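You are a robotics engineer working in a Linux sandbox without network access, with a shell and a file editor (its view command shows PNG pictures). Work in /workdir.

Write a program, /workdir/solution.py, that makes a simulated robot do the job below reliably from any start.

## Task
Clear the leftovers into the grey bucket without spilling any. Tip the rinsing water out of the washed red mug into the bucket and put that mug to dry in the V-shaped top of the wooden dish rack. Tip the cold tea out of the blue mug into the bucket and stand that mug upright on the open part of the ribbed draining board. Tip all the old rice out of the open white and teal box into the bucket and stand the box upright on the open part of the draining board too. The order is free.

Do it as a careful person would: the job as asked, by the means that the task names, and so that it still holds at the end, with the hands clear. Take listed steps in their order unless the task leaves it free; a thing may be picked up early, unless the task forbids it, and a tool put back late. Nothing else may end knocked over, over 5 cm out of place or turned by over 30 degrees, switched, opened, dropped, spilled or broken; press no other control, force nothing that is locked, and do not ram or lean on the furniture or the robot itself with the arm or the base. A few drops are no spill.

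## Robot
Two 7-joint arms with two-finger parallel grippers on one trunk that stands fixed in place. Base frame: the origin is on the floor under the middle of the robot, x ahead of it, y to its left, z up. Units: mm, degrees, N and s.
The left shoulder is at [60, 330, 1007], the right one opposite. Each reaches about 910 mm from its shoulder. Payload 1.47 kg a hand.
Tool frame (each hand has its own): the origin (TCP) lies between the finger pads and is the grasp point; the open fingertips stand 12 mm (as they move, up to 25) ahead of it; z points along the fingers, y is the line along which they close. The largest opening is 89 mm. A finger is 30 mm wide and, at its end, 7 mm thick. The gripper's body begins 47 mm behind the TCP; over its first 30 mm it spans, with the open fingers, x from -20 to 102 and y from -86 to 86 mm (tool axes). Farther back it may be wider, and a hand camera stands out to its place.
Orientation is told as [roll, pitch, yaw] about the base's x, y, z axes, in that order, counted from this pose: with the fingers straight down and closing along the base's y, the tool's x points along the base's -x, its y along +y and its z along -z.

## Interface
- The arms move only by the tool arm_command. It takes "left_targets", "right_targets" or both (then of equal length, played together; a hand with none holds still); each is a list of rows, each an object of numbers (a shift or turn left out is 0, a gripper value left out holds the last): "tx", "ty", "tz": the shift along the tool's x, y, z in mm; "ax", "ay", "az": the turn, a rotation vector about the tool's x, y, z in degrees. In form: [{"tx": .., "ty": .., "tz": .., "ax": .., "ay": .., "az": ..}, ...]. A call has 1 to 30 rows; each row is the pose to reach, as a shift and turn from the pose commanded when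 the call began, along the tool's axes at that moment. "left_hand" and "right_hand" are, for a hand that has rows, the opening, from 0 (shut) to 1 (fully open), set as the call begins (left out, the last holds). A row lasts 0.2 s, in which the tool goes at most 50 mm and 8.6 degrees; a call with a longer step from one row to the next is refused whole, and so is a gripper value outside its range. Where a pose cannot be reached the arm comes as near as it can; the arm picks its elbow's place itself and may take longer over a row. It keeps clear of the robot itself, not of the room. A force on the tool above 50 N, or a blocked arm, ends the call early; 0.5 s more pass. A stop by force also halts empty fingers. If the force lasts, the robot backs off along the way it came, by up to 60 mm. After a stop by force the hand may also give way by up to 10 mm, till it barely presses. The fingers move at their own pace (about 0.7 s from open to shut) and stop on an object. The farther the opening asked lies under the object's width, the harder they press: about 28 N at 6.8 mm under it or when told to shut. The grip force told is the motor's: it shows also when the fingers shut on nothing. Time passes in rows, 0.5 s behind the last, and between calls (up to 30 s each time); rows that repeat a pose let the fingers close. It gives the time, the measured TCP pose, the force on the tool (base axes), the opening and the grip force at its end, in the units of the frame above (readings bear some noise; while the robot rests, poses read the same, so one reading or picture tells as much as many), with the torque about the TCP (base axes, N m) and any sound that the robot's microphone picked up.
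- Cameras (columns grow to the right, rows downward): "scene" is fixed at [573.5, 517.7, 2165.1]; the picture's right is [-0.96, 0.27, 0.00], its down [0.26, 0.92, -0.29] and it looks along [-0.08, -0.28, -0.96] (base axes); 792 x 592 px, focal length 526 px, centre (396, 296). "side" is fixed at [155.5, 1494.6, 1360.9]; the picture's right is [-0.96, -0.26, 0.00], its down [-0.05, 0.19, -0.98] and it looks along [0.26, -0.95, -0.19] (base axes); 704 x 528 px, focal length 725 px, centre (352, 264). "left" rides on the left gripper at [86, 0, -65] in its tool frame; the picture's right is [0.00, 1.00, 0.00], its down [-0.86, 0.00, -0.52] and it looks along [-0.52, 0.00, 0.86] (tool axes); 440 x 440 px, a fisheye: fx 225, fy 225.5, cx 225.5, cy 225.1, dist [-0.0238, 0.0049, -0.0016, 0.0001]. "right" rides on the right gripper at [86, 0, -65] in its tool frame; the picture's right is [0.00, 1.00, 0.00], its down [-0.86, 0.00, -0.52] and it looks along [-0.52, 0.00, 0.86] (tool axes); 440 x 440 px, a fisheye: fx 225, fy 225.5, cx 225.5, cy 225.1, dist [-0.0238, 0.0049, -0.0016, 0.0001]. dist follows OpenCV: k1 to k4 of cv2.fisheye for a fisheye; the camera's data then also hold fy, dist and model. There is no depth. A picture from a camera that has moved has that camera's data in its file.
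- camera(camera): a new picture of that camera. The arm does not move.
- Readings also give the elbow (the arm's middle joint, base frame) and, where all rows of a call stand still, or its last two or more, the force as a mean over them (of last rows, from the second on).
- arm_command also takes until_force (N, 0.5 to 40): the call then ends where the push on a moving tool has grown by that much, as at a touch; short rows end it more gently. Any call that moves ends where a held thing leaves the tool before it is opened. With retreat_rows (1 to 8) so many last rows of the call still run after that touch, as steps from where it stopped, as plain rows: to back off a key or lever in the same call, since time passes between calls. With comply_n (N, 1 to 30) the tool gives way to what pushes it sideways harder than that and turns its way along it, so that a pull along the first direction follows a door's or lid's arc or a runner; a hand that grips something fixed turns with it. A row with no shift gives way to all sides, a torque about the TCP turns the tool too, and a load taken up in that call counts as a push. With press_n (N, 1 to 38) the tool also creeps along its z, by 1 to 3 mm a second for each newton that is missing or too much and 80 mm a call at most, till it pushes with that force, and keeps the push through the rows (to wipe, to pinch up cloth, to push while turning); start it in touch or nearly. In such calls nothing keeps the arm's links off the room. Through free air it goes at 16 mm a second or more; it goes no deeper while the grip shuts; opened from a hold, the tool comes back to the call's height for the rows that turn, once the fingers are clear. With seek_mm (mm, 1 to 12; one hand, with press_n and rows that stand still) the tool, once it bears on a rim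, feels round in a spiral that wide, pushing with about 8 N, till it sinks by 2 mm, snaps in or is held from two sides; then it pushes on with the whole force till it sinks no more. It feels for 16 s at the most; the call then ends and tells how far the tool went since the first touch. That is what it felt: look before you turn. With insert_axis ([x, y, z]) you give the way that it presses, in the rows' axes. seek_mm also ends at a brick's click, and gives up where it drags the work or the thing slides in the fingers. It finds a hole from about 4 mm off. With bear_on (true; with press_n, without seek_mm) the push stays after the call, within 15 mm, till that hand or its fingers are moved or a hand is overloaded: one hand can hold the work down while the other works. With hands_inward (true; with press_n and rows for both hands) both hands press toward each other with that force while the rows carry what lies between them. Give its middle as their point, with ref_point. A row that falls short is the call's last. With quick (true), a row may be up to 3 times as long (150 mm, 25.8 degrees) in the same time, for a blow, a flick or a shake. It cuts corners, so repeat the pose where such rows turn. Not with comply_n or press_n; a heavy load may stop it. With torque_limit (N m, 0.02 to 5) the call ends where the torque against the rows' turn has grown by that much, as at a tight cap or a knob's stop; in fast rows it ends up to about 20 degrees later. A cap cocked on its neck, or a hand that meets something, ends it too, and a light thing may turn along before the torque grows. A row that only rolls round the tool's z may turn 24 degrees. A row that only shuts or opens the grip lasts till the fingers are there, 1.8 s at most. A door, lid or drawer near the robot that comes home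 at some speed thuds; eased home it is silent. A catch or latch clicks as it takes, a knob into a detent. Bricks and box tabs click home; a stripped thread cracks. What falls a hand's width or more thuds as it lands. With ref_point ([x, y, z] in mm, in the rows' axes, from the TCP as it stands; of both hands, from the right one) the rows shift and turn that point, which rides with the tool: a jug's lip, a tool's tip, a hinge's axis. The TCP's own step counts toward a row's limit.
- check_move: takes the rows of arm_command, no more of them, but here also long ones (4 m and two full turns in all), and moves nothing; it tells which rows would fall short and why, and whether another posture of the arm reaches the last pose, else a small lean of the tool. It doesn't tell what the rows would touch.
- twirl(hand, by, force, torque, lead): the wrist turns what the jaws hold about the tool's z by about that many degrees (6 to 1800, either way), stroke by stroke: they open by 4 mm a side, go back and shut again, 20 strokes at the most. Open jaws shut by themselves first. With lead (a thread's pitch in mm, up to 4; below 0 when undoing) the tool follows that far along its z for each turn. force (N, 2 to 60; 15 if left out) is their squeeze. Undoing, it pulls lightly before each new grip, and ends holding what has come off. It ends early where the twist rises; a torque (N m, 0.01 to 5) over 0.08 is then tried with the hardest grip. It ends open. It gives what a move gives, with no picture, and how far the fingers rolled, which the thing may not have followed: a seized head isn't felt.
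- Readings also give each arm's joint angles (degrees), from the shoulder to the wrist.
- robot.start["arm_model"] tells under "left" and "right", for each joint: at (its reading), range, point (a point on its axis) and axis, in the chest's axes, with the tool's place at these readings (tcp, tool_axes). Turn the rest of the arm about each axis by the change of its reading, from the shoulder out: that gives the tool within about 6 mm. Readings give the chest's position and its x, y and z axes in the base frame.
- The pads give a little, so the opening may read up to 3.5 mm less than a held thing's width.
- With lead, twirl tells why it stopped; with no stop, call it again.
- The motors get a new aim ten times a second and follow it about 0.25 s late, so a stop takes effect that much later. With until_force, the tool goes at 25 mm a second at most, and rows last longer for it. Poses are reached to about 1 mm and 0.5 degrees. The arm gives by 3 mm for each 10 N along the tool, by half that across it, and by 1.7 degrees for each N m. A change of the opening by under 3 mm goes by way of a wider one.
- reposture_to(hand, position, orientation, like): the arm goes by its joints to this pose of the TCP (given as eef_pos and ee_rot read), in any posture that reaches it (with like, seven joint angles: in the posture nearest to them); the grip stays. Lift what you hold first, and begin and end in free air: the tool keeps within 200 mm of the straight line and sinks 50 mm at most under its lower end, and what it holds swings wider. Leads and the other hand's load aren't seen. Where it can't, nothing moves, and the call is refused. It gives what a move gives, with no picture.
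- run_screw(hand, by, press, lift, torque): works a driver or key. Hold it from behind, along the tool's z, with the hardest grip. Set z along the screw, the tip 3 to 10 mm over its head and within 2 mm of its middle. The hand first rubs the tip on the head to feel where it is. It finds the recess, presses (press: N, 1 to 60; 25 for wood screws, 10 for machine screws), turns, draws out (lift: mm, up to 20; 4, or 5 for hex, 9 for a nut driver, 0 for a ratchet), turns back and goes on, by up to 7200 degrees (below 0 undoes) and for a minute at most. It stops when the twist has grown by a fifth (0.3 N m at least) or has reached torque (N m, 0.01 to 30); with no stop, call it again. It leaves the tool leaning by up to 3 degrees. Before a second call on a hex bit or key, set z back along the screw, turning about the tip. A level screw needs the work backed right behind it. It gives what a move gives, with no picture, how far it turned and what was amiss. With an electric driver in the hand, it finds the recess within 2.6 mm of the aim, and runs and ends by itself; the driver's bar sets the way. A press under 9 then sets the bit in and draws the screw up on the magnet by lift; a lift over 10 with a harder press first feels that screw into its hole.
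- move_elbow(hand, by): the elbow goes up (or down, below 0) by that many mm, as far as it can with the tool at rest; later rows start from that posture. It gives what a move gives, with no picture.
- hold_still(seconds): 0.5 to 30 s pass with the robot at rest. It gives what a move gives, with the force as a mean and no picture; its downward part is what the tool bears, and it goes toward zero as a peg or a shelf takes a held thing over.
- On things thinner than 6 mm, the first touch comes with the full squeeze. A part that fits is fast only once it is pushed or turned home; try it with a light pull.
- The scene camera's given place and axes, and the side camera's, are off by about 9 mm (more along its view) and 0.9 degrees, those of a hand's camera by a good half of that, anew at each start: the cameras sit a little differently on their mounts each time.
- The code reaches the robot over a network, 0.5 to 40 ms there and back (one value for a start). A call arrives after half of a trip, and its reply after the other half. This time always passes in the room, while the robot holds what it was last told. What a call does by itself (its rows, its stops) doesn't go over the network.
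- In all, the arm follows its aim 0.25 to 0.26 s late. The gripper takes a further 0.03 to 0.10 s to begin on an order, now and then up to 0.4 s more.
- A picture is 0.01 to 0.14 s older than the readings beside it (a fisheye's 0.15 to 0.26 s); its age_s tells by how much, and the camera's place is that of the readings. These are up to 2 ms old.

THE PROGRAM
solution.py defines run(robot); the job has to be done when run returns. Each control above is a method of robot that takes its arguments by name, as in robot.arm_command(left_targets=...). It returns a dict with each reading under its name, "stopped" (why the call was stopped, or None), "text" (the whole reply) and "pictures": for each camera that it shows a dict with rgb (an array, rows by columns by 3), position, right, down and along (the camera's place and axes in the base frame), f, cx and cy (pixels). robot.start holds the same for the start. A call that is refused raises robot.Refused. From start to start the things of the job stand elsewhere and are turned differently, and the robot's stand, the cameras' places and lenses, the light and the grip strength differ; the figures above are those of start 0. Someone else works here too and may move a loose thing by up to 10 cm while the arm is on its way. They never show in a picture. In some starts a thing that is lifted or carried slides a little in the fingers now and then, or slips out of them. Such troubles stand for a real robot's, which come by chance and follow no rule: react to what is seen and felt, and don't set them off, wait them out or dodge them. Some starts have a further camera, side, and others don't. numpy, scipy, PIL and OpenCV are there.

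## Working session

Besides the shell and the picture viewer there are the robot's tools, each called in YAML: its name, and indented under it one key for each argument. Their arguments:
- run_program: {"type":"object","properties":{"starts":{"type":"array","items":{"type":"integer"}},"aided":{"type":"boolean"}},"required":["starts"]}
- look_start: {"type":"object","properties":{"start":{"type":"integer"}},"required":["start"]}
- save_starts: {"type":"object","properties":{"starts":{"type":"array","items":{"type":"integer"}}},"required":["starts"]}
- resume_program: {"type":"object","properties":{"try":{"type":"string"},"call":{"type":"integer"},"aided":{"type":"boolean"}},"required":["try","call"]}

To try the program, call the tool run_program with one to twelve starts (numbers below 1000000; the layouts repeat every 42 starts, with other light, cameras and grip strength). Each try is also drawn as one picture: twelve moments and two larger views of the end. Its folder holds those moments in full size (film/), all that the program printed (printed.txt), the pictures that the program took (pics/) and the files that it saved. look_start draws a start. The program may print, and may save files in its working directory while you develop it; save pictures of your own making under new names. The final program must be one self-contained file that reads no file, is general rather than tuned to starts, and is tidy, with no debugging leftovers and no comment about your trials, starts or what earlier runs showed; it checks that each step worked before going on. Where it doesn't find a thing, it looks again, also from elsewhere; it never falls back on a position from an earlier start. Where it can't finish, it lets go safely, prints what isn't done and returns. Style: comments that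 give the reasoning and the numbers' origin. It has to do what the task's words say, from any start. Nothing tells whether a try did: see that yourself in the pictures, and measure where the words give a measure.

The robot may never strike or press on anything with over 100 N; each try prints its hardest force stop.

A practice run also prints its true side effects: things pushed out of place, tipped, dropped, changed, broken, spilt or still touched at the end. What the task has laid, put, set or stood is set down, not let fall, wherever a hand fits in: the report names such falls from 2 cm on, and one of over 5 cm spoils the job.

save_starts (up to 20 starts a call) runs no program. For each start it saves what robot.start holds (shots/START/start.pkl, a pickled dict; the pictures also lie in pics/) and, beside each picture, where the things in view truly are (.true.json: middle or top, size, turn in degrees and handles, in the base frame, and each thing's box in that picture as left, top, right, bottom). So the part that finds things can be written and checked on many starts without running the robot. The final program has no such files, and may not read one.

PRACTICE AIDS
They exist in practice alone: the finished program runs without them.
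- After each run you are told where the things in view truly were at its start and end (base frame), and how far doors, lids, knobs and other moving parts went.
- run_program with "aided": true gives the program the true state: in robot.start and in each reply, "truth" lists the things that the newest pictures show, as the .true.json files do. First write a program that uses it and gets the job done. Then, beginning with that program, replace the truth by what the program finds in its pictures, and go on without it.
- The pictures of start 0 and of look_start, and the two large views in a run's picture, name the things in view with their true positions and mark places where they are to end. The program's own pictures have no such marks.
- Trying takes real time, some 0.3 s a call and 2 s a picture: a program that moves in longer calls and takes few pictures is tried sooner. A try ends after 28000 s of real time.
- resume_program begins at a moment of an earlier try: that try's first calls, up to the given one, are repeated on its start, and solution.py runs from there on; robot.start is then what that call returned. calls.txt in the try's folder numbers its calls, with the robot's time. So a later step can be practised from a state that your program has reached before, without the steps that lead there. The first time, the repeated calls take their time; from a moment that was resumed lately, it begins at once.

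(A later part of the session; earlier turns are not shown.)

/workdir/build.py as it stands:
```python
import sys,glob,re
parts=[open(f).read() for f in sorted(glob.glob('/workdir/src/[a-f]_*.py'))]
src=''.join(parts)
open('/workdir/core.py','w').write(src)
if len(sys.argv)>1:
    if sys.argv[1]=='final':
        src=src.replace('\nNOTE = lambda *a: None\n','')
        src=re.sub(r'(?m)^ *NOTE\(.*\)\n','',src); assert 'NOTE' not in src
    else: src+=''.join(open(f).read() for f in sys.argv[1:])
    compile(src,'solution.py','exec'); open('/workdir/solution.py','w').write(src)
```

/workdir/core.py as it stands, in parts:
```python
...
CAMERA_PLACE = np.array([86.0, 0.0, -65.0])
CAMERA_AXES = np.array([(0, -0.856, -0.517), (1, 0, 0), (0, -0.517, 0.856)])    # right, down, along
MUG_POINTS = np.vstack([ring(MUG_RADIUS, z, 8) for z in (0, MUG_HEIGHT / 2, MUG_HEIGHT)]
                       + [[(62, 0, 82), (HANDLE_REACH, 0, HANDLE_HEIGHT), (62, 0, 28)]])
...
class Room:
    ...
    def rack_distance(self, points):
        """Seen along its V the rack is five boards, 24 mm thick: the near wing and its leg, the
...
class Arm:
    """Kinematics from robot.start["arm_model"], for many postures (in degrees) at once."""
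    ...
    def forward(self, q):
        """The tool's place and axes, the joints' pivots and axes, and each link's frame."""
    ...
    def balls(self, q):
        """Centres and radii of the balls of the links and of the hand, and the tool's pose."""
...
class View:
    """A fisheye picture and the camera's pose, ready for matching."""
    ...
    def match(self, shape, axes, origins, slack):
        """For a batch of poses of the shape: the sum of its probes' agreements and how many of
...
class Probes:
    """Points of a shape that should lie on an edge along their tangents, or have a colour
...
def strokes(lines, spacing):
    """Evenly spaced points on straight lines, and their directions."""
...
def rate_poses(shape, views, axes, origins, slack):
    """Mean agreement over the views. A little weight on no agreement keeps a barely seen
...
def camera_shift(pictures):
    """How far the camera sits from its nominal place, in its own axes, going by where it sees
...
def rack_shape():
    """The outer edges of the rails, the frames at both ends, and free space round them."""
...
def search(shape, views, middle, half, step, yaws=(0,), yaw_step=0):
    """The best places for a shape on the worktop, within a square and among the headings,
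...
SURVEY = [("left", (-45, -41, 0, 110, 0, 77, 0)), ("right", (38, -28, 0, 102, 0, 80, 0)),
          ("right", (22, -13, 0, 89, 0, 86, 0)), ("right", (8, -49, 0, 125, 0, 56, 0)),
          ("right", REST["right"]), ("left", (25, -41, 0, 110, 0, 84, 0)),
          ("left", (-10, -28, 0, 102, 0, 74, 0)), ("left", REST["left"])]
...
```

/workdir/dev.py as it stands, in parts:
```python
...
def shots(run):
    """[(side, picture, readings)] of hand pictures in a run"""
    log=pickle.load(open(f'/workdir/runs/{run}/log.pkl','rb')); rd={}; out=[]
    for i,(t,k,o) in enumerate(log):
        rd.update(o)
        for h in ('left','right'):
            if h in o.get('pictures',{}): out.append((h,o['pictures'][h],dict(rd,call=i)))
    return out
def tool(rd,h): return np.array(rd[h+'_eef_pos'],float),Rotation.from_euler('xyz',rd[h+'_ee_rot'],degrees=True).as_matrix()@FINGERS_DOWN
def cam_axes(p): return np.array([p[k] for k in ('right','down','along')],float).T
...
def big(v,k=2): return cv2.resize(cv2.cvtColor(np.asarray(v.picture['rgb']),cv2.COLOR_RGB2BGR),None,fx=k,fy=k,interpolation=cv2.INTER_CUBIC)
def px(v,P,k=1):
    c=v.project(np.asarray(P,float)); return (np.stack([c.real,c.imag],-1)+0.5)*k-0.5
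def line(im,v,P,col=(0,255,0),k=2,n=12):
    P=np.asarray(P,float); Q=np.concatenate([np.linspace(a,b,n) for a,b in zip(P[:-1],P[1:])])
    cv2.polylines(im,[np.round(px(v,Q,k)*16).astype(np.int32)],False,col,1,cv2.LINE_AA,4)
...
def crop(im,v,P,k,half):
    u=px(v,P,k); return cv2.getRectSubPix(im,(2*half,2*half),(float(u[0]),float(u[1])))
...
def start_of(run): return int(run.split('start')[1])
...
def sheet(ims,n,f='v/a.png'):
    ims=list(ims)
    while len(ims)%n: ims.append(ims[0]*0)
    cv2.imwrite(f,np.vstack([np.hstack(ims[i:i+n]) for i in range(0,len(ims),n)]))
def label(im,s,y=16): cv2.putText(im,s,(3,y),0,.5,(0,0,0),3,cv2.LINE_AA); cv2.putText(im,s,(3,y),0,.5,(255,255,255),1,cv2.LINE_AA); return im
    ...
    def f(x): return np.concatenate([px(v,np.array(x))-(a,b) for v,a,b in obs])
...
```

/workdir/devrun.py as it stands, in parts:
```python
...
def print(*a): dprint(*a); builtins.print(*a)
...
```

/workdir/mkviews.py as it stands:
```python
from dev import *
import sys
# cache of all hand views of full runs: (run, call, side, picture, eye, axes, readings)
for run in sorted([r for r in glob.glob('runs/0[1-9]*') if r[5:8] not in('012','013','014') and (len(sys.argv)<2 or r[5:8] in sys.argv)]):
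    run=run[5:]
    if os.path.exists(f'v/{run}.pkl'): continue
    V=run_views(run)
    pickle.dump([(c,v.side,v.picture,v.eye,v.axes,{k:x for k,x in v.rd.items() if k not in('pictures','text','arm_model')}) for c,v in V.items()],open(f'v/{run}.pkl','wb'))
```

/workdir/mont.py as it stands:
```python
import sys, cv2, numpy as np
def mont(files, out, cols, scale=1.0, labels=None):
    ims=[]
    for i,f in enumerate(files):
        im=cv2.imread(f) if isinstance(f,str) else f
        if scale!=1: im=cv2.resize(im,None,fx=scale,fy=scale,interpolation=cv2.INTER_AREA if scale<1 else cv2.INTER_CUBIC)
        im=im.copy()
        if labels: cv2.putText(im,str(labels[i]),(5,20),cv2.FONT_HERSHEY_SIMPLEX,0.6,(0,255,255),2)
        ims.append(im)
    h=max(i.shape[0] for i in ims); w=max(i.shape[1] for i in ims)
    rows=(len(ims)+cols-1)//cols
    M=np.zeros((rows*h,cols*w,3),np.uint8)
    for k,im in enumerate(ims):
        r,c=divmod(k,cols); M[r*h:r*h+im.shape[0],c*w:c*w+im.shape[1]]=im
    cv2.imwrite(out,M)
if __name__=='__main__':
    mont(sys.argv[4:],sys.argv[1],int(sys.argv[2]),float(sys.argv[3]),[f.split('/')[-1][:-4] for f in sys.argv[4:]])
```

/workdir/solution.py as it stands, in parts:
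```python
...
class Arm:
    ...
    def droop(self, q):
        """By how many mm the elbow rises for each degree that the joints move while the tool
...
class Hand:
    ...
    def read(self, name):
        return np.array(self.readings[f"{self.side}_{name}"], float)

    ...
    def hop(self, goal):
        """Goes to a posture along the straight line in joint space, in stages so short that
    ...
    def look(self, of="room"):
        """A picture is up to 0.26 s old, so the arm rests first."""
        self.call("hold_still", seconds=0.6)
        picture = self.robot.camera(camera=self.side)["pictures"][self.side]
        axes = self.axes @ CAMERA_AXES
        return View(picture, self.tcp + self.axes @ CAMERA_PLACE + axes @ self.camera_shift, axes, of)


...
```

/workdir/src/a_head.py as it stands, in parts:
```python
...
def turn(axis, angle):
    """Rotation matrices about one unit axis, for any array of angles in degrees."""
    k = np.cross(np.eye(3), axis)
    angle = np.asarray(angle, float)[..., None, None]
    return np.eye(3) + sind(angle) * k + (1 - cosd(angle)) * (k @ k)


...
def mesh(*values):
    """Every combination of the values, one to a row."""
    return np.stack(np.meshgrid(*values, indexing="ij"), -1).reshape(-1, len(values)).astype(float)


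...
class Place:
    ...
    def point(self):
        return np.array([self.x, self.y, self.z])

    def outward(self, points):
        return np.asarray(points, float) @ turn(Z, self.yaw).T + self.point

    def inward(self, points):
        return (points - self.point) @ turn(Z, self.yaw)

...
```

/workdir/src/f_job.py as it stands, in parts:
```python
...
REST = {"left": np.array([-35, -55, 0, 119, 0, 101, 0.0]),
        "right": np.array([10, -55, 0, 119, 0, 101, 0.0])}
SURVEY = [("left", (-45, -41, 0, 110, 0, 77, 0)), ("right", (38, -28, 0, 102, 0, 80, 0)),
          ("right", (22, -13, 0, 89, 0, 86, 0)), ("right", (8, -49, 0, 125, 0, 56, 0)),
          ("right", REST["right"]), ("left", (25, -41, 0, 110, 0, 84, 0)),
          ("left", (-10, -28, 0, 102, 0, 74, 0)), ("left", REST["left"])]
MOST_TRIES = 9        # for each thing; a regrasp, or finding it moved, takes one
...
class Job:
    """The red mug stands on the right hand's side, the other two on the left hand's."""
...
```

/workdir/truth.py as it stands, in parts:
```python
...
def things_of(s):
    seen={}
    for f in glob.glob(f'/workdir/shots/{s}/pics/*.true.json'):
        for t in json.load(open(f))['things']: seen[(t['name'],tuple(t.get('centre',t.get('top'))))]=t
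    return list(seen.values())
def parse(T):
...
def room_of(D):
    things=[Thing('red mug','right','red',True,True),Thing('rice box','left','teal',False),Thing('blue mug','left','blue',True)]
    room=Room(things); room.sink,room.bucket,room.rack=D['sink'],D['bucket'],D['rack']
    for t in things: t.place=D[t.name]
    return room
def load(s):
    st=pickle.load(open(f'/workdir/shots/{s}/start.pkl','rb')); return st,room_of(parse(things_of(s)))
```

```bash
cd /workdir && python3 - <<'E'
from dev import *
for s in range(42):
    T=things_of(s); D=parse(T); r=[t for t in T if t['name']=='dish rack' and 'top' in t][0]; K=D['sink']
    rk=K.inward(np.array(r['top'])); m=D['red mug']; dk=K.inward(D['bucket'].point)
    room=room_of(D); P=m.outward(MUG_POINTS); lift=min(room.rack_distance(P+Z*z).min() for z in range(0,140,5))
    odd=np.abs(rk[:2]-(319,-871)).max()>3 or np.abs(dk[:2]-(245,-269)).max()>3 or lift<25
    if odd: print(s,'K',K.point[:2].round().astype(int),'rack',rk.round().astype(int),int(r['yaw']),'bucket',dk[:2].round().astype(int),'red',K.inward(m.point)[:2].round().astype(int),int(m.yaw),'liftgap',int(lift))
R=[(load(s)[1]) for s in range(42)]
for k in range(3):
    P=np.array([r.sink.inward(r.things[k].place.point)[:2] for r in R]); print(R[0].things[k].name,P.min(0).round(),P.max(0).round())
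ims=[label(cv2.imread(f'runs/024_start35/pics/{n}_right.png'),n) for n in('051','058','061')]+[label(cv2.imread(f'runs/024_start32/pics/{n}'),n) for n in sorted(f for f in os.listdir('runs/024_start32/pics') if f.endswith('right.png'))[2:5]]
sheet(ims,3)
E
```

```text
1 K [252 360] rack [ 319 -871  152] -90 bucket [ 245 -269] red [ 255 -625] 104 liftgap 16
2 K [302 360] rack [ 318 -845  152] -97 bucket [ 280 -261] red [ 253 -547] -9 liftgap 55
4 K [252 460] rack [ 305 -868  152] -93 bucket [ 245 -269] red [ 226 -599] -124 liftgap 4
5 K [352 460] rack [ 319 -871  152] -90 bucket [ 245 -269] red [ 301 -634] -34 liftgap 4
6 K [302 410] rack [ 253 -863  155] -81 bucket [ 245 -269] red [ 305 -511] -53 liftgap 85
7 K [302 410] rack [ 328 -817  152] -91 bucket [ 266 -283] red [ 328 -553] -64 liftgap 6
10 K [302 410] rack [ 319 -871  152] -90 bucket [ 245 -269] red [ 280 -603] -76 liftgap 3
11 K [252 410] rack [ 319 -871  152] -90 bucket [ 268 -265] red [ 179 -633] -18 liftgap 6
12 K [302 410] rack [ 319 -871  152] -90 bucket [ 245 -269] red [ 246 -632] 27 liftgap 9
13 K [302 410] rack [ 319 -871  152] -90 bucket [ 254 -265] red [ 244 -516] 48 liftgap 123
14 K [302 410] rack [ 319 -871  152] -90 bucket [ 293 -267] red [ 184 -538] -11 liftgap 99
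15 K [252 460] rack [ 319 -871  152] -90 bucket [ 256 -249] red [ 157 -590] 43 liftgap 47
16 K [252 410] rack [ 319 -855  152] -100 bucket [ 245 -269] red [ 220 -572] 109 liftgap 29
20 K [252 410] rack [ 319 -871  152] -90 bucket [ 282 -257] red [ 278 -604] 11 liftgap 38
21 K [302 460] rack [ 311 -837  155] -70 bucket [ 245 -269] red [ 327 -499] -133 liftgap 88
22 K [252 410] rack [ 311 -868  152] -87 bucket [ 245 -269] red [ 236 -533] 113 liftgap 109
23 K [252 460] rack [ 319 -871  152] -90 bucket [ 245 -269] red [ 174 -632] -149 liftgap 6
25 K [302 360] rack [ 264 -834  155] -97 bucket [ 245 -269] red [ 194 -522] 136 liftgap 69
26 K [352 410] rack [ 309 -841  152] -95 bucket [ 245 -269] red [ 205 -519] -29 liftgap 81
28 K [252 460] rack [ 324 -845  152] -82 bucket [ 245 -269] red [ 339 -560] -161 liftgap 53
29 K [302 411] rack [ 250 -849  155] -98 bucket [ 245 -270] red [ 300 -576] -27 liftgap 49
30 K [302 460] rack [ 319 -871  152] -90 bucket [ 248 -257] red [ 278 -498] -34 liftgap 140
32 K [352 460] rack [ 322 -839  152] 94 bucket [ 245 -269] red [ 235 -559] 0 liftgap 102
35 K [252 360] rack [ 319 -871  152] -90 bucket [ 245 -269] red [ 329 -616] -114 liftgap -5
36 K [352 360] rack [ 214 -823  155] -100 bucket [ 245 -269] red [ 227 -579] 142 liftgap 14
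37 K [302 410] rack [ 317 -831  152] 91 bucket [ 245 -269] red [ 268 -548] -49 liftgap 95
38 K [302 410] rack [ 319 -871  152] -90 bucket [ 278 -264] red [ 151 -555] 1 liftgap 81
39 K [352 410] rack [ 173 -879  148] -88 bucket [ 277 -275] red [ 300 -508] -143 liftgap 134
40 K [302 410] rack [ 325 -848  152] -85 bucket [ 245 -269] red [ 320 -600] -166 liftgap 19
red mug [ 151. -634.] [ 340. -493.]
rice box [22. 27.] [269. 199.]
blue mug [-24.  37.] [247. 219.]
```

View /workdir/v/a.png

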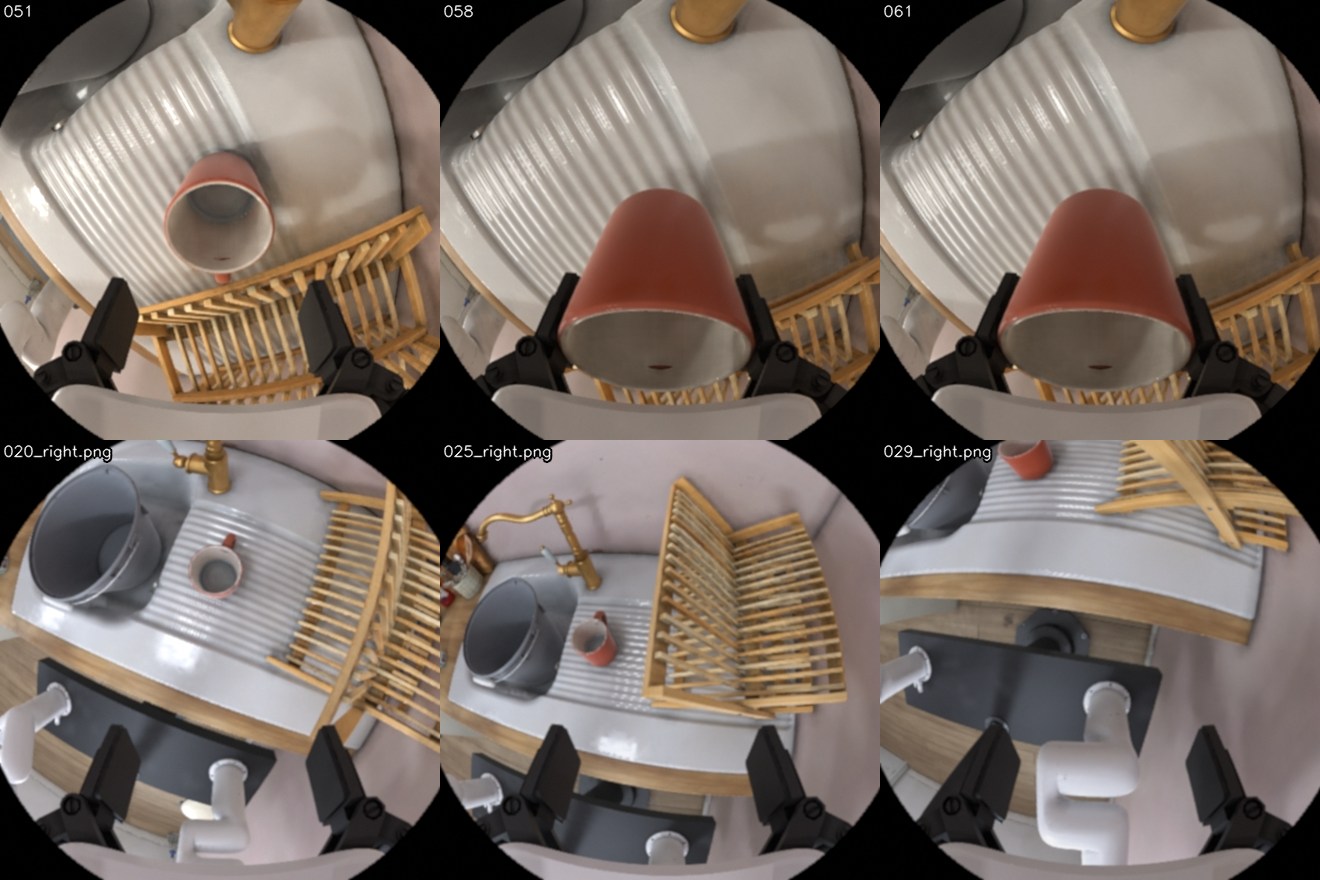

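```bash
cd /workdir && cat > z4.py <<'E'
# survey views of right hand for runs; cache v/sv.pkl
from dev import *
import json
def from_pics(run):
    out=[]
    for f in sorted(glob.glob(f'runs/{run}/pics/*_right.json'))[1:5]:
        p=json.load(open(f)); p['rgb']=cv2.imread(f[:-4]+'png')[:,:,::-1].copy(); out.append(p)
    sh=camera_shift(out); return [(p,np.array(p['position'])+cam_axes(p)@sh,cam_axes(p)) for p in out]
def from_log(run):
    S=[s for s in shots(run)[2:10] if s[0]=='right']; sh=camera_shift([s[1] for s in S]); out=[]
    for h,p,rd in S: tcp,ax=tool(rd,h); A=ax@CAMERA_AXES; out.append((p,tcp+ax@CAMERA_PLACE+A@sh,A))
    return out
if __name__=='__main__':
    D={}
    for r in sorted(glob.glob('runs/02[0234]*')): run=r[5:]; D[run]=(from_pics if run[:3]=='024' else from_log)(run)
    pickle.dump(D,open('v/sv.pkl','wb'))
E
python3 z4.py && python3 - <<'E'
from dev import *
D=pickle.load(open('v/sv.pkl','rb')); ims=[]
for run in ('024_start32','024_start37'):
    room=load(start_of(run))[1]; V=[View(*v) for v in D[run]]
    pl,sc=search(rack_shape(),V,room.rack.point,20,10,room.rack.yaw+np.arange(-6,7,3),3); print(room.rack,pl[0],sc[0])
    r=pl[0]
    for v in V[1:2]:
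        im=big(v,3)
        for a,b in (((190,79),None),((141,238),None),((-130,274),None)): line(im,v,r.outward([(-187,*a),(187,*a)]),k=3)
        for x in (-203,-191,191,203): line(im,v,r.outward([(x,110,25),(x,-125,270)]),(255,0,255),k=3)
        for x in (-187,-177,177,187): line(im,v,r.outward([(x,-110,25),(x,135,238)]),(255,255,0),k=3)
        ims.append(crop(im,v,r.outward((40,0,200)),3,340))
sheet(ims,2)
E
```

```text
Place(x=674.0, y=-379.0, yaw=182.3, z=904.0) Place(x=np.float64(674.7), y=np.float64(-388.4), yaw=np.float64(179.3), z=904.0) 0.03311302093790052
Place(x=619.0, y=-421.0, yaw=179.3, z=904.0) Place(x=np.float64(635.3), y=np.float64(-424.8), yaw=np.float64(177.59), z=904.0) 0.024485222492753554
```

View /workdir/v/a.png

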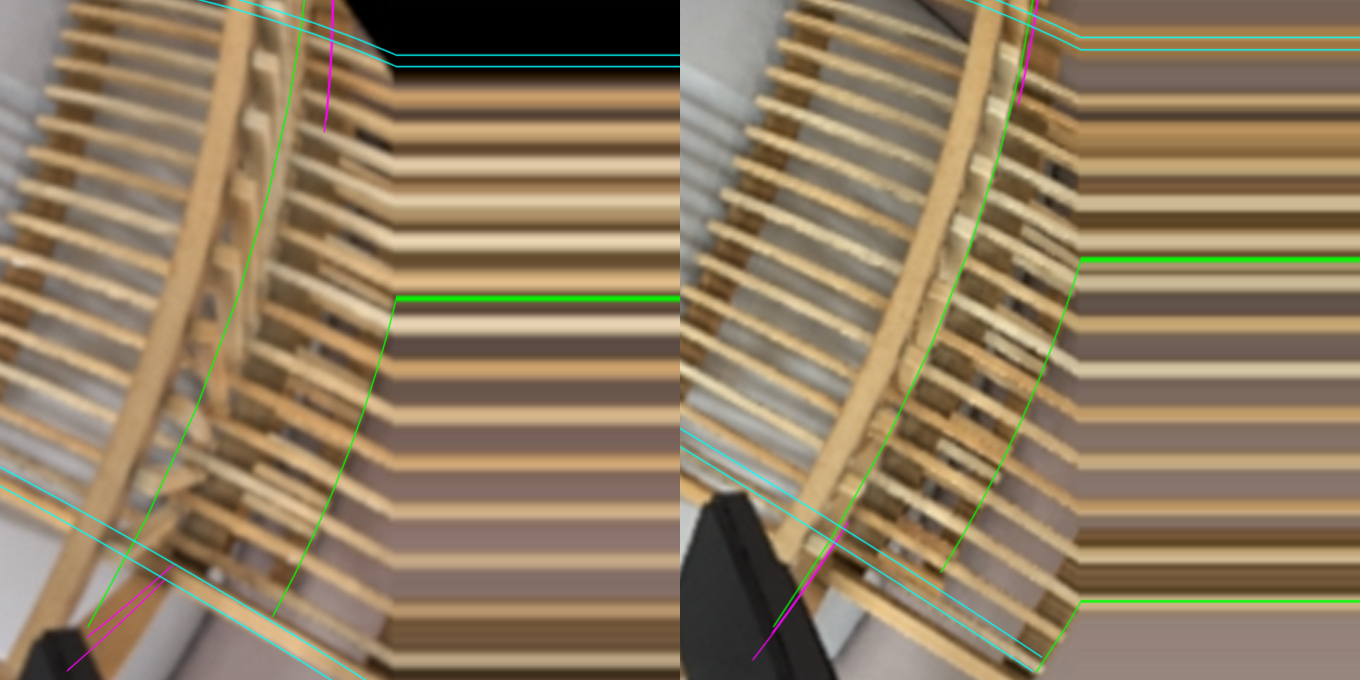

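```bash
cd /workdir && python3 - <<'E'
from dev import *
D=pickle.load(open('v/sv.pkl','rb')); ims=[]
for run in ('024_start32','024_start37'):
    r=load(start_of(run))[1].rack; V=[View(*v) for v in D[run]]
    print([v.eye.round() for v in V])
    for v in (V[2],):
        k=3; im=big(v,k)
        for a in ((141,238),(-130,274)): line(im,v,r.outward([(-187,*a),(187,*a)]),k=k)
        for x in (-203,-191,191,203): line(im,v,r.outward([(x,-10,145),(x,-125,270)]),(255,0,255),k=k)
        for x in (-187,-177,177,187): line(im,v,r.outward([(x,10,135),(x,135,238)]),(255,255,0),k=k)
        u=px(v,r.outward((40,0,200)),k); x0=int(np.clip(u[0]-330,0,1320-660)); y0=int(np.clip(u[1]-400,0,1320-800)); ims.append(im[y0:y0+800,x0:x0+660])
sheet(ims,2)
E
```

```text
[array([ 413.,  -55., 1357.]), array([ 535., -138., 1331.]), array([ 435., -278., 1389.]), array([ 327., -283., 1294.])]
[array([ 409.,  -58., 1366.]), array([ 531., -140., 1339.]), array([ 428., -280., 1395.]), array([ 324., -285., 1303.])]
```

View /workdir/v/a.png

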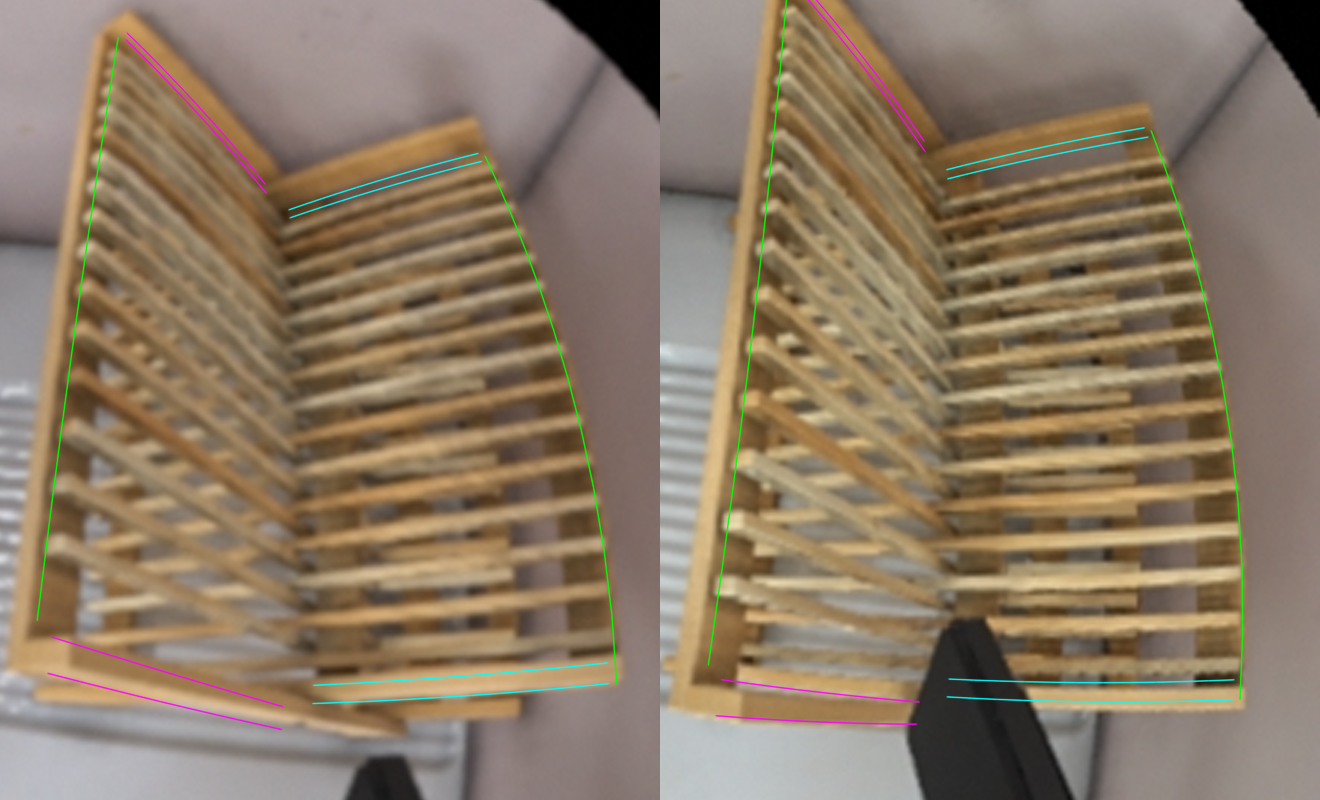

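```bash
cd /workdir && python3 - <<'E'
from dev import *
from scipy.ndimage import maximum_filter
D=pickle.load(open('v/sv.pkl','rb')); maps=[]
for run in ('024_start32','024_start37'):
    r=load(start_of(run))[1].rack; V=[View(*v) for v in D[run]]
    ys=np.arange(-170,211,2.); zs=np.arange(-6,300,2.); G=mesh([0],ys,zs); P=[Probes(*strokes([((-170,0,0),(170,0,0))],14))]
    ax=np.tile(turn(Z,r.yaw),(len(G),1,1)); per=[]
    for v in V[:3]:
        t=np.vstack([np.array(v.match(P,ax[i:i+2000],r.outward(G[i:i+2000]),0)).T for i in range(0,len(G),2000)]); per.append((t[:,0]/(t[:,1]+.1)).reshape(len(ys),len(zs)))
    maps.append(np.mean(per,0))
    for name,line_ in (('high',((-30,168),(-125,270))),('low',((30,152),(135,238))),('lowleg',((-30,105),(-110,25))),('highleg',((30,110),(110,25)))):
        xs=np.r_[np.arange(-230,-160,1.),np.arange(160,230,1.)]; P=[Probes(*strokes([((0,*line_[0]),(0,*line_[1]))],8))]
        s=rate_poses(P,V,np.tile(turn(Z,r.yaw),(len(xs),1,1)),r.outward(xs[:,None]*X),0); pk=(s==maximum_filter(s,7))&(s>.15); print(run,name,[(int(x),round(float(a),2)) for x,a in zip(xs[pk],s[pk])])
for M in maps:
    pk=(M==maximum_filter(M,7))&(M>.33); print([(int(ys[i]),int(zs[j]),round(float(M[i,j]),2)) for i,j in zip(*np.nonzero(pk))])
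M=np.mean(maps,0); im=cv2.resize(np.clip(128+M.T[::-1]*200,0,255).astype(np.uint8),None,fx=3,fy=3,interpolation=cv2.INTER_NEAREST); im=cv2.cvtColor(im,cv2.COLOR_GRAY2BGR)
for a,b in (((-130,5),(132,235)),((128,5),(-138,277)),((95,35),(178,77))): cv2.line(im,*[(int((p[0]+170)*1.5),int((298-p[1])*1.5)) for p in(a,b)],(0,200,0),1)
cv2.imwrite('v/a.png',im)
E
```

```text
024_start32 high [(-230, 0.2), (-175, 0.32), (161, 0.21), (198, 0.25), (214, 0.24), (222, 0.19)]
024_start32 low [(-230, 0.44), (-218, 0.25), (-191, 0.38), (-172, 0.46), (-161, 0.55), (166, 0.34), (174, 0.44), (188, 0.48)]
024_start32 lowleg [(-223, 0.22), (-192, 0.26), (-166, 0.34), (165, 0.32), (174, 0.37), (187, 0.4), (202, 0.31), (213, 0.26)]
024_start32 highleg [(175, 0.39)]
024_start37 high [(-230, 0.24), (-168, 0.39), (163, 0.32), (175, 0.22), (185, 0.27), (193, 0.24), (204, 0.28), (212, 0.18)]
024_start37 low [(-213, 0.43), (-200, 0.24), (-180, 0.29), (-161, 0.23), (167, 0.43), (173, 0.51), (181, 0.54), (192, 0.48), (214, 0.17), (225, 0.15)]
024_start37 lowleg [(-206, 0.3), (-180, 0.24), (173, 0.47), (193, 0.48), (211, 0.36)]
024_start37 highleg [(186, 0.49), (212, 0.23)]
[(-138, 256, 0.41), (-136, 268, 0.47), (-110, 230, 0.38)]
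[(-134, 254, 0.56), (-134, 266, 0.55), (-84, 208, 0.37)]
```

View /workdir/v/a.png

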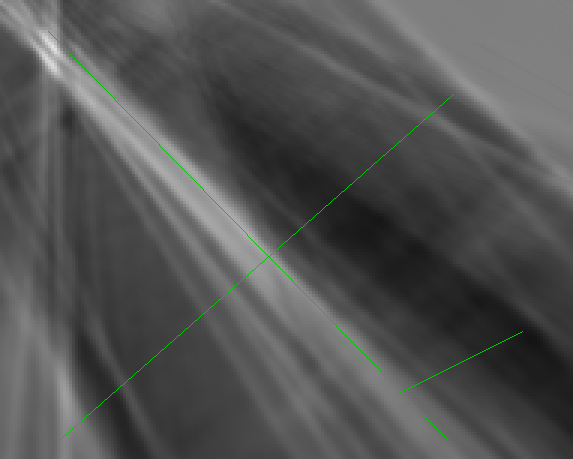

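```bash
cd /workdir && cat sim.py two.sh && python3 - <<'E'
from dev import *
st,room=load(32); A=Arm(st,'right')
Q=[np.array(st['right_joint angles'])]+[np.array(q,float) for s,q in SURVEY if s=='right']
for q in Q+[np.array(q,float) for q in ((-15,-45,0,85,0,85,0),(-15,-50,0,85,0,95,0),(-15,-55,0,90,0,95,0),(-12,-40,0,80,0,80,0),(10,-60,0,112,0,101,0),(0,-60,0,105,0,101,0))]:
    tcp,tl=A.forward(q[None])[:2]; eye=tcp[0]+tl[0]@CAMERA_PLACE; d=(tl[0]@CAMERA_AXES)[:,2]; c,r=A.balls(q[None])[:2]
    print(q.astype(int),'tcp',tcp[0].round(),'eye',eye.round(),'z',tl[0][:,2].round(1),'looks at',(eye+d*(1100-eye[2])/d[2]).round()[:2],'top',(c[0,:,2]+r).max().round(),'ymin',(c[0,:,1]-r).min().round())
print([load(s)[0]['right_eef_pos'] for s in (0,5,32,35,36,39)])
E
```

```text
# sim.py SEEDS : Job.plan loop offline on mixed layouts with measuring noise (seed<32: that layout itself)
import sys,time
from truth import *
np.set_printoptions(precision=0,suppress=True,linewidth=200)
ROOMS=[load(s)[1] for s in range(32)]; ST=load(5)[0]
def rel(room,p,K): return Place(p.x-room.sink.x+K.x,p.y-room.sink.y+K.y,p.yaw)
def layout(seed):
    rng=np.random.default_rng(seed); seed%=1000
    while True:
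        a,b,c,d,e=[ROOMS[seed]]*5 if seed<32 else [ROOMS[i] for i in rng.integers(32,size=5)]
        K=a.sink if seed<32 else Place(rng.choice([252,302,352]),rng.choice([360,410,460]))
        class R: start=ST
        J=Job(R); room=J.room; room.sink=K; room.bucket=rel(b,b.bucket,K); room.rack=rel(c,c.rack,K); red,blue,box=room.things
        red.place=rel(d,d.things[0].place,K); box.place=rel(e,e.things[1].place,K); blue.place=rel(e,e.things[2].place,K)
        if seed>=32: red.place.yaw=rng.uniform(-180,180)
        if seed<32 or room.distance(red.place.outward(red.points),('red mug',)).min()>8: break
    for p in (room.sink,room.bucket,room.rack,red.place,blue.place,box.place): p.x+=rng.normal()*4; p.y+=rng.normal()*4
    for h in REST: J.hands[h].readings[h+'_joint angles']=REST[h]
    return J,rng
def play(seed):
    J,rng=layout(seed); room=J.room; out=f'{seed:3d} K{room.sink.point[:2]}'; t0=time.time()
    for side in('right','left'):
        while things:=[t for t in room.things if t.hand==side and not t.done and t.tries<MOST_TRIES]:
            t,p=J.plan(things); t.tries+=1
            if p is None: out+=f' | FAIL {t.name}'; t.tries=99; continue
            if 'stand' in p.stages:
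                d=p.stages['stand'][1]; f=d[:3]+level(d[3])*p.hold[2]+rng.normal(size=3)*3; t.place=Place(f[0],f[1],d[3]+p.hold[4]+rng.normal()*2)
            else: t.place=None
            if 'shift' in p.stages: out+=f' | re-{t.name[:3]} {p.merit:.2f}'+('p' if pinches(p.hold) else '')
            else: t.done=t.emptied=True; out+=f' | {t.name[:3]} {p.merit:.2f}'
        if side=='right': room.things[0].place=None; room.things[0].done or (out:=out+' FAIL'); room.things[0].done=True
    print(out,'' if all(t.done for t in room.things) else 'FAIL',f'{time.time()-t0:.0f}s',flush=True)
if __name__=='__main__':
    for s in map(int,sys.argv[1:]): play(s)
export OMP_NUM_THREADS=1 OPENBLAS_NUM_THREADS=1
python3 sim.py $(seq $1 2 $2) > o1.txt 2>&1 &
python3 sim.py $(seq $(($1+1)) 2 $2) > o2.txt 2>&1; wait; sort -n o1.txt o2.txt > $3
[  30   23   10   35   -4  121 -142] tcp [ 461.  -45. 1253.] eye [ 375.  -44. 1318.] z [-0. -0. -1.] looks at [506. -45.] top 1551.0 ymin -386.0
[ 38 -28   0 102   0  80   0] tcp [ 370.  -88. 1271.] eye [ 408.  -58. 1367.] z [ 0.3  0.3 -0.9] looks at [389. -73.] top 1544.0 ymin -504.0
[ 22 -13   0  89   0  86   0] tcp [ 475. -162. 1251.] eye [ 532. -139. 1340.] z [ 0.3  0.1 -1. ] looks at [ 480. -160.] top 1537.0 ymin -465.0
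[  8 -49   0 125   0  56   0] tcp [ 417. -280. 1288.] eye [ 427. -279. 1396.] z [ 0.7  0.1 -0.7] looks at [ 515. -266.] top 1505.0 ymin -491.0
[ 10 -55   0 119   0 101   0] tcp [ 258. -295. 1219.] eye [ 323. -284. 1304.] z [ 0.3  0.  -1. ] looks at [ 265. -294.] top 1509.0 ymin -501.0
[-15 -45   0  85   0  85   0] tcp [ 288. -391. 1484.] eye [ 284. -390. 1592.] z [ 0.8 -0.2 -0.6] looks at [ 495. -447.] top 1677.0 ymin -462.0
[-15 -50   0  85   0  95   0] tcp [ 234. -377. 1460.] eye [ 239. -378. 1568.] z [ 0.7 -0.2 -0.6] looks at [ 394. -419.] top 1670.0 ymin -449.0
[-15 -55   0  90   0  95   0] tcp [ 215. -372. 1443.] eye [ 221. -373. 1550.] z [ 0.7 -0.2 -0.6] looks at [ 369. -413.] top 1653.0 ymin -444.0
[-12 -40   0  80   0  80   0] tcp [ 318. -385. 1520.] eye [ 305. -382. 1627.] z [ 0.8 -0.2 -0.5] looks at [ 590. -443.] top 1695.0 ymin -459.0
[ 10 -60   0 112   0 101   0] tcp [ 232. -300. 1286.] eye [ 278. -292. 1383.] z [ 0.4  0.1 -0.9] looks at [ 258. -295.] top 1557.0 ymin -504.0
[  0 -60   0 105   0 101   0] tcp [ 221. -330. 1334.] eye [ 256. -330. 1436.] z [ 0.6 -0.  -0.8] looks at [ 273. -330.] top 1590.0 ymin -466.0
[[327.3, -451.9, 1253.0], [316.3, -473.1, 1253.0], [460.6, -44.3, 1252.9], [308.4, -87.3, 1252.9], [305.7, -95.7, 1253.0], [313.5, -65.6, 1252.6]]
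```

```bash
cd /workdir && python3 - <<'E'
from dev import *
st,room=load(32); A=Arm(st,'right')
for q in [np.array(q,float) for q in ((-15,-45,0,110,0,60,0),(-15,-45,0,108,0,64,0),(-15,-40,0,105,0,62,0),(-15,-48,0,110,0,62,0))]:
    tcp,tl=A.forward(q[None])[:2]; eye=tcp[0]+tl[0]@CAMERA_PLACE; d=(tl[0]@CAMERA_AXES)[:,2]; c,r=A.balls(q[None])[:2]
    print(q.astype(int),'tcp',tcp[0].round(),'eye',eye.round(),'z',tl[0][:,2].round(1),'looks at',(eye+d*(1100-eye[2])/d[2]).round()[:2],'top',(c[0,:,2]+r).max().round(),'ymin',(c[0,:,1]-r).min().round(),A.droop(q[None]))
E
python3 - <<'E'
def sub(f,a,b):
    s=open(f).read(); assert s.count(a)==1,(f,a,s.count(a)); open(f,'w').write(s.replace(a,b))
sub('/workdir/src/f_job.py','''"right": np.array([10, -55, 0, 119, 0, 101, 0.0])}''','''"right": np.array([10, -60, 0, 112, 0, 101, 0.0])}''')
sub('/workdir/src/f_job.py','''          ("right", REST["right"]), ("left", (25, -41, 0, 110, 0, 84, 0)),
          ("left", (-10, -28, 0, 102, 0, 74, 0)), ("left", REST["left"])]''','''          ("right", (-15, -45, 0, 108, 0, 64, 0)), ("right", REST["right"]),
          ("left", (25, -41, 0, 110, 0, 84, 0)), ("left", (-10, -28, 0, 102, 0, 74, 0)),
          ("left", REST["left"])]''')
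E
cat > devsurvey.py <<'E'
def _run(robot):
    job=Job(robot._r if 0 else robot)
    for side,posture in SURVEY:
        job.hands[side].hop(np.array(posture,float)); job.hands[side].look()
E
python3 build.py devrun.py devsurvey.py
```

```text
[-15 -45   0 110   0  60   0] tcp [ 401. -421. 1387.] eye [ 397. -420. 1495.] z [ 0.8 -0.2 -0.6] looks at [ 566. -466.] top 1580.0 ymin -492.0 [0.]
[-15 -45   0 108   0  64   0] tcp [ 391. -419. 1388.] eye [ 391. -419. 1496.] z [ 0.8 -0.2 -0.6] looks at [ 544. -460.] top 1588.0 ymin -490.0 [0.]
[-15 -40   0 105   0  62   0] tcp [ 419. -426. 1393.] eye [ 419. -426. 1500.] z [ 0.8 -0.2 -0.6] looks at [ 575. -468.] top 1593.0 ymin -498.0 [0.]
[-15 -48   0 110   0  62   0] tcp [ 379. -416. 1396.] eye [ 373. -414. 1504.] z [ 0.8 -0.2 -0.6] looks at [ 554. -463.] top 1586.0 ymin -486.0 [0.]
```

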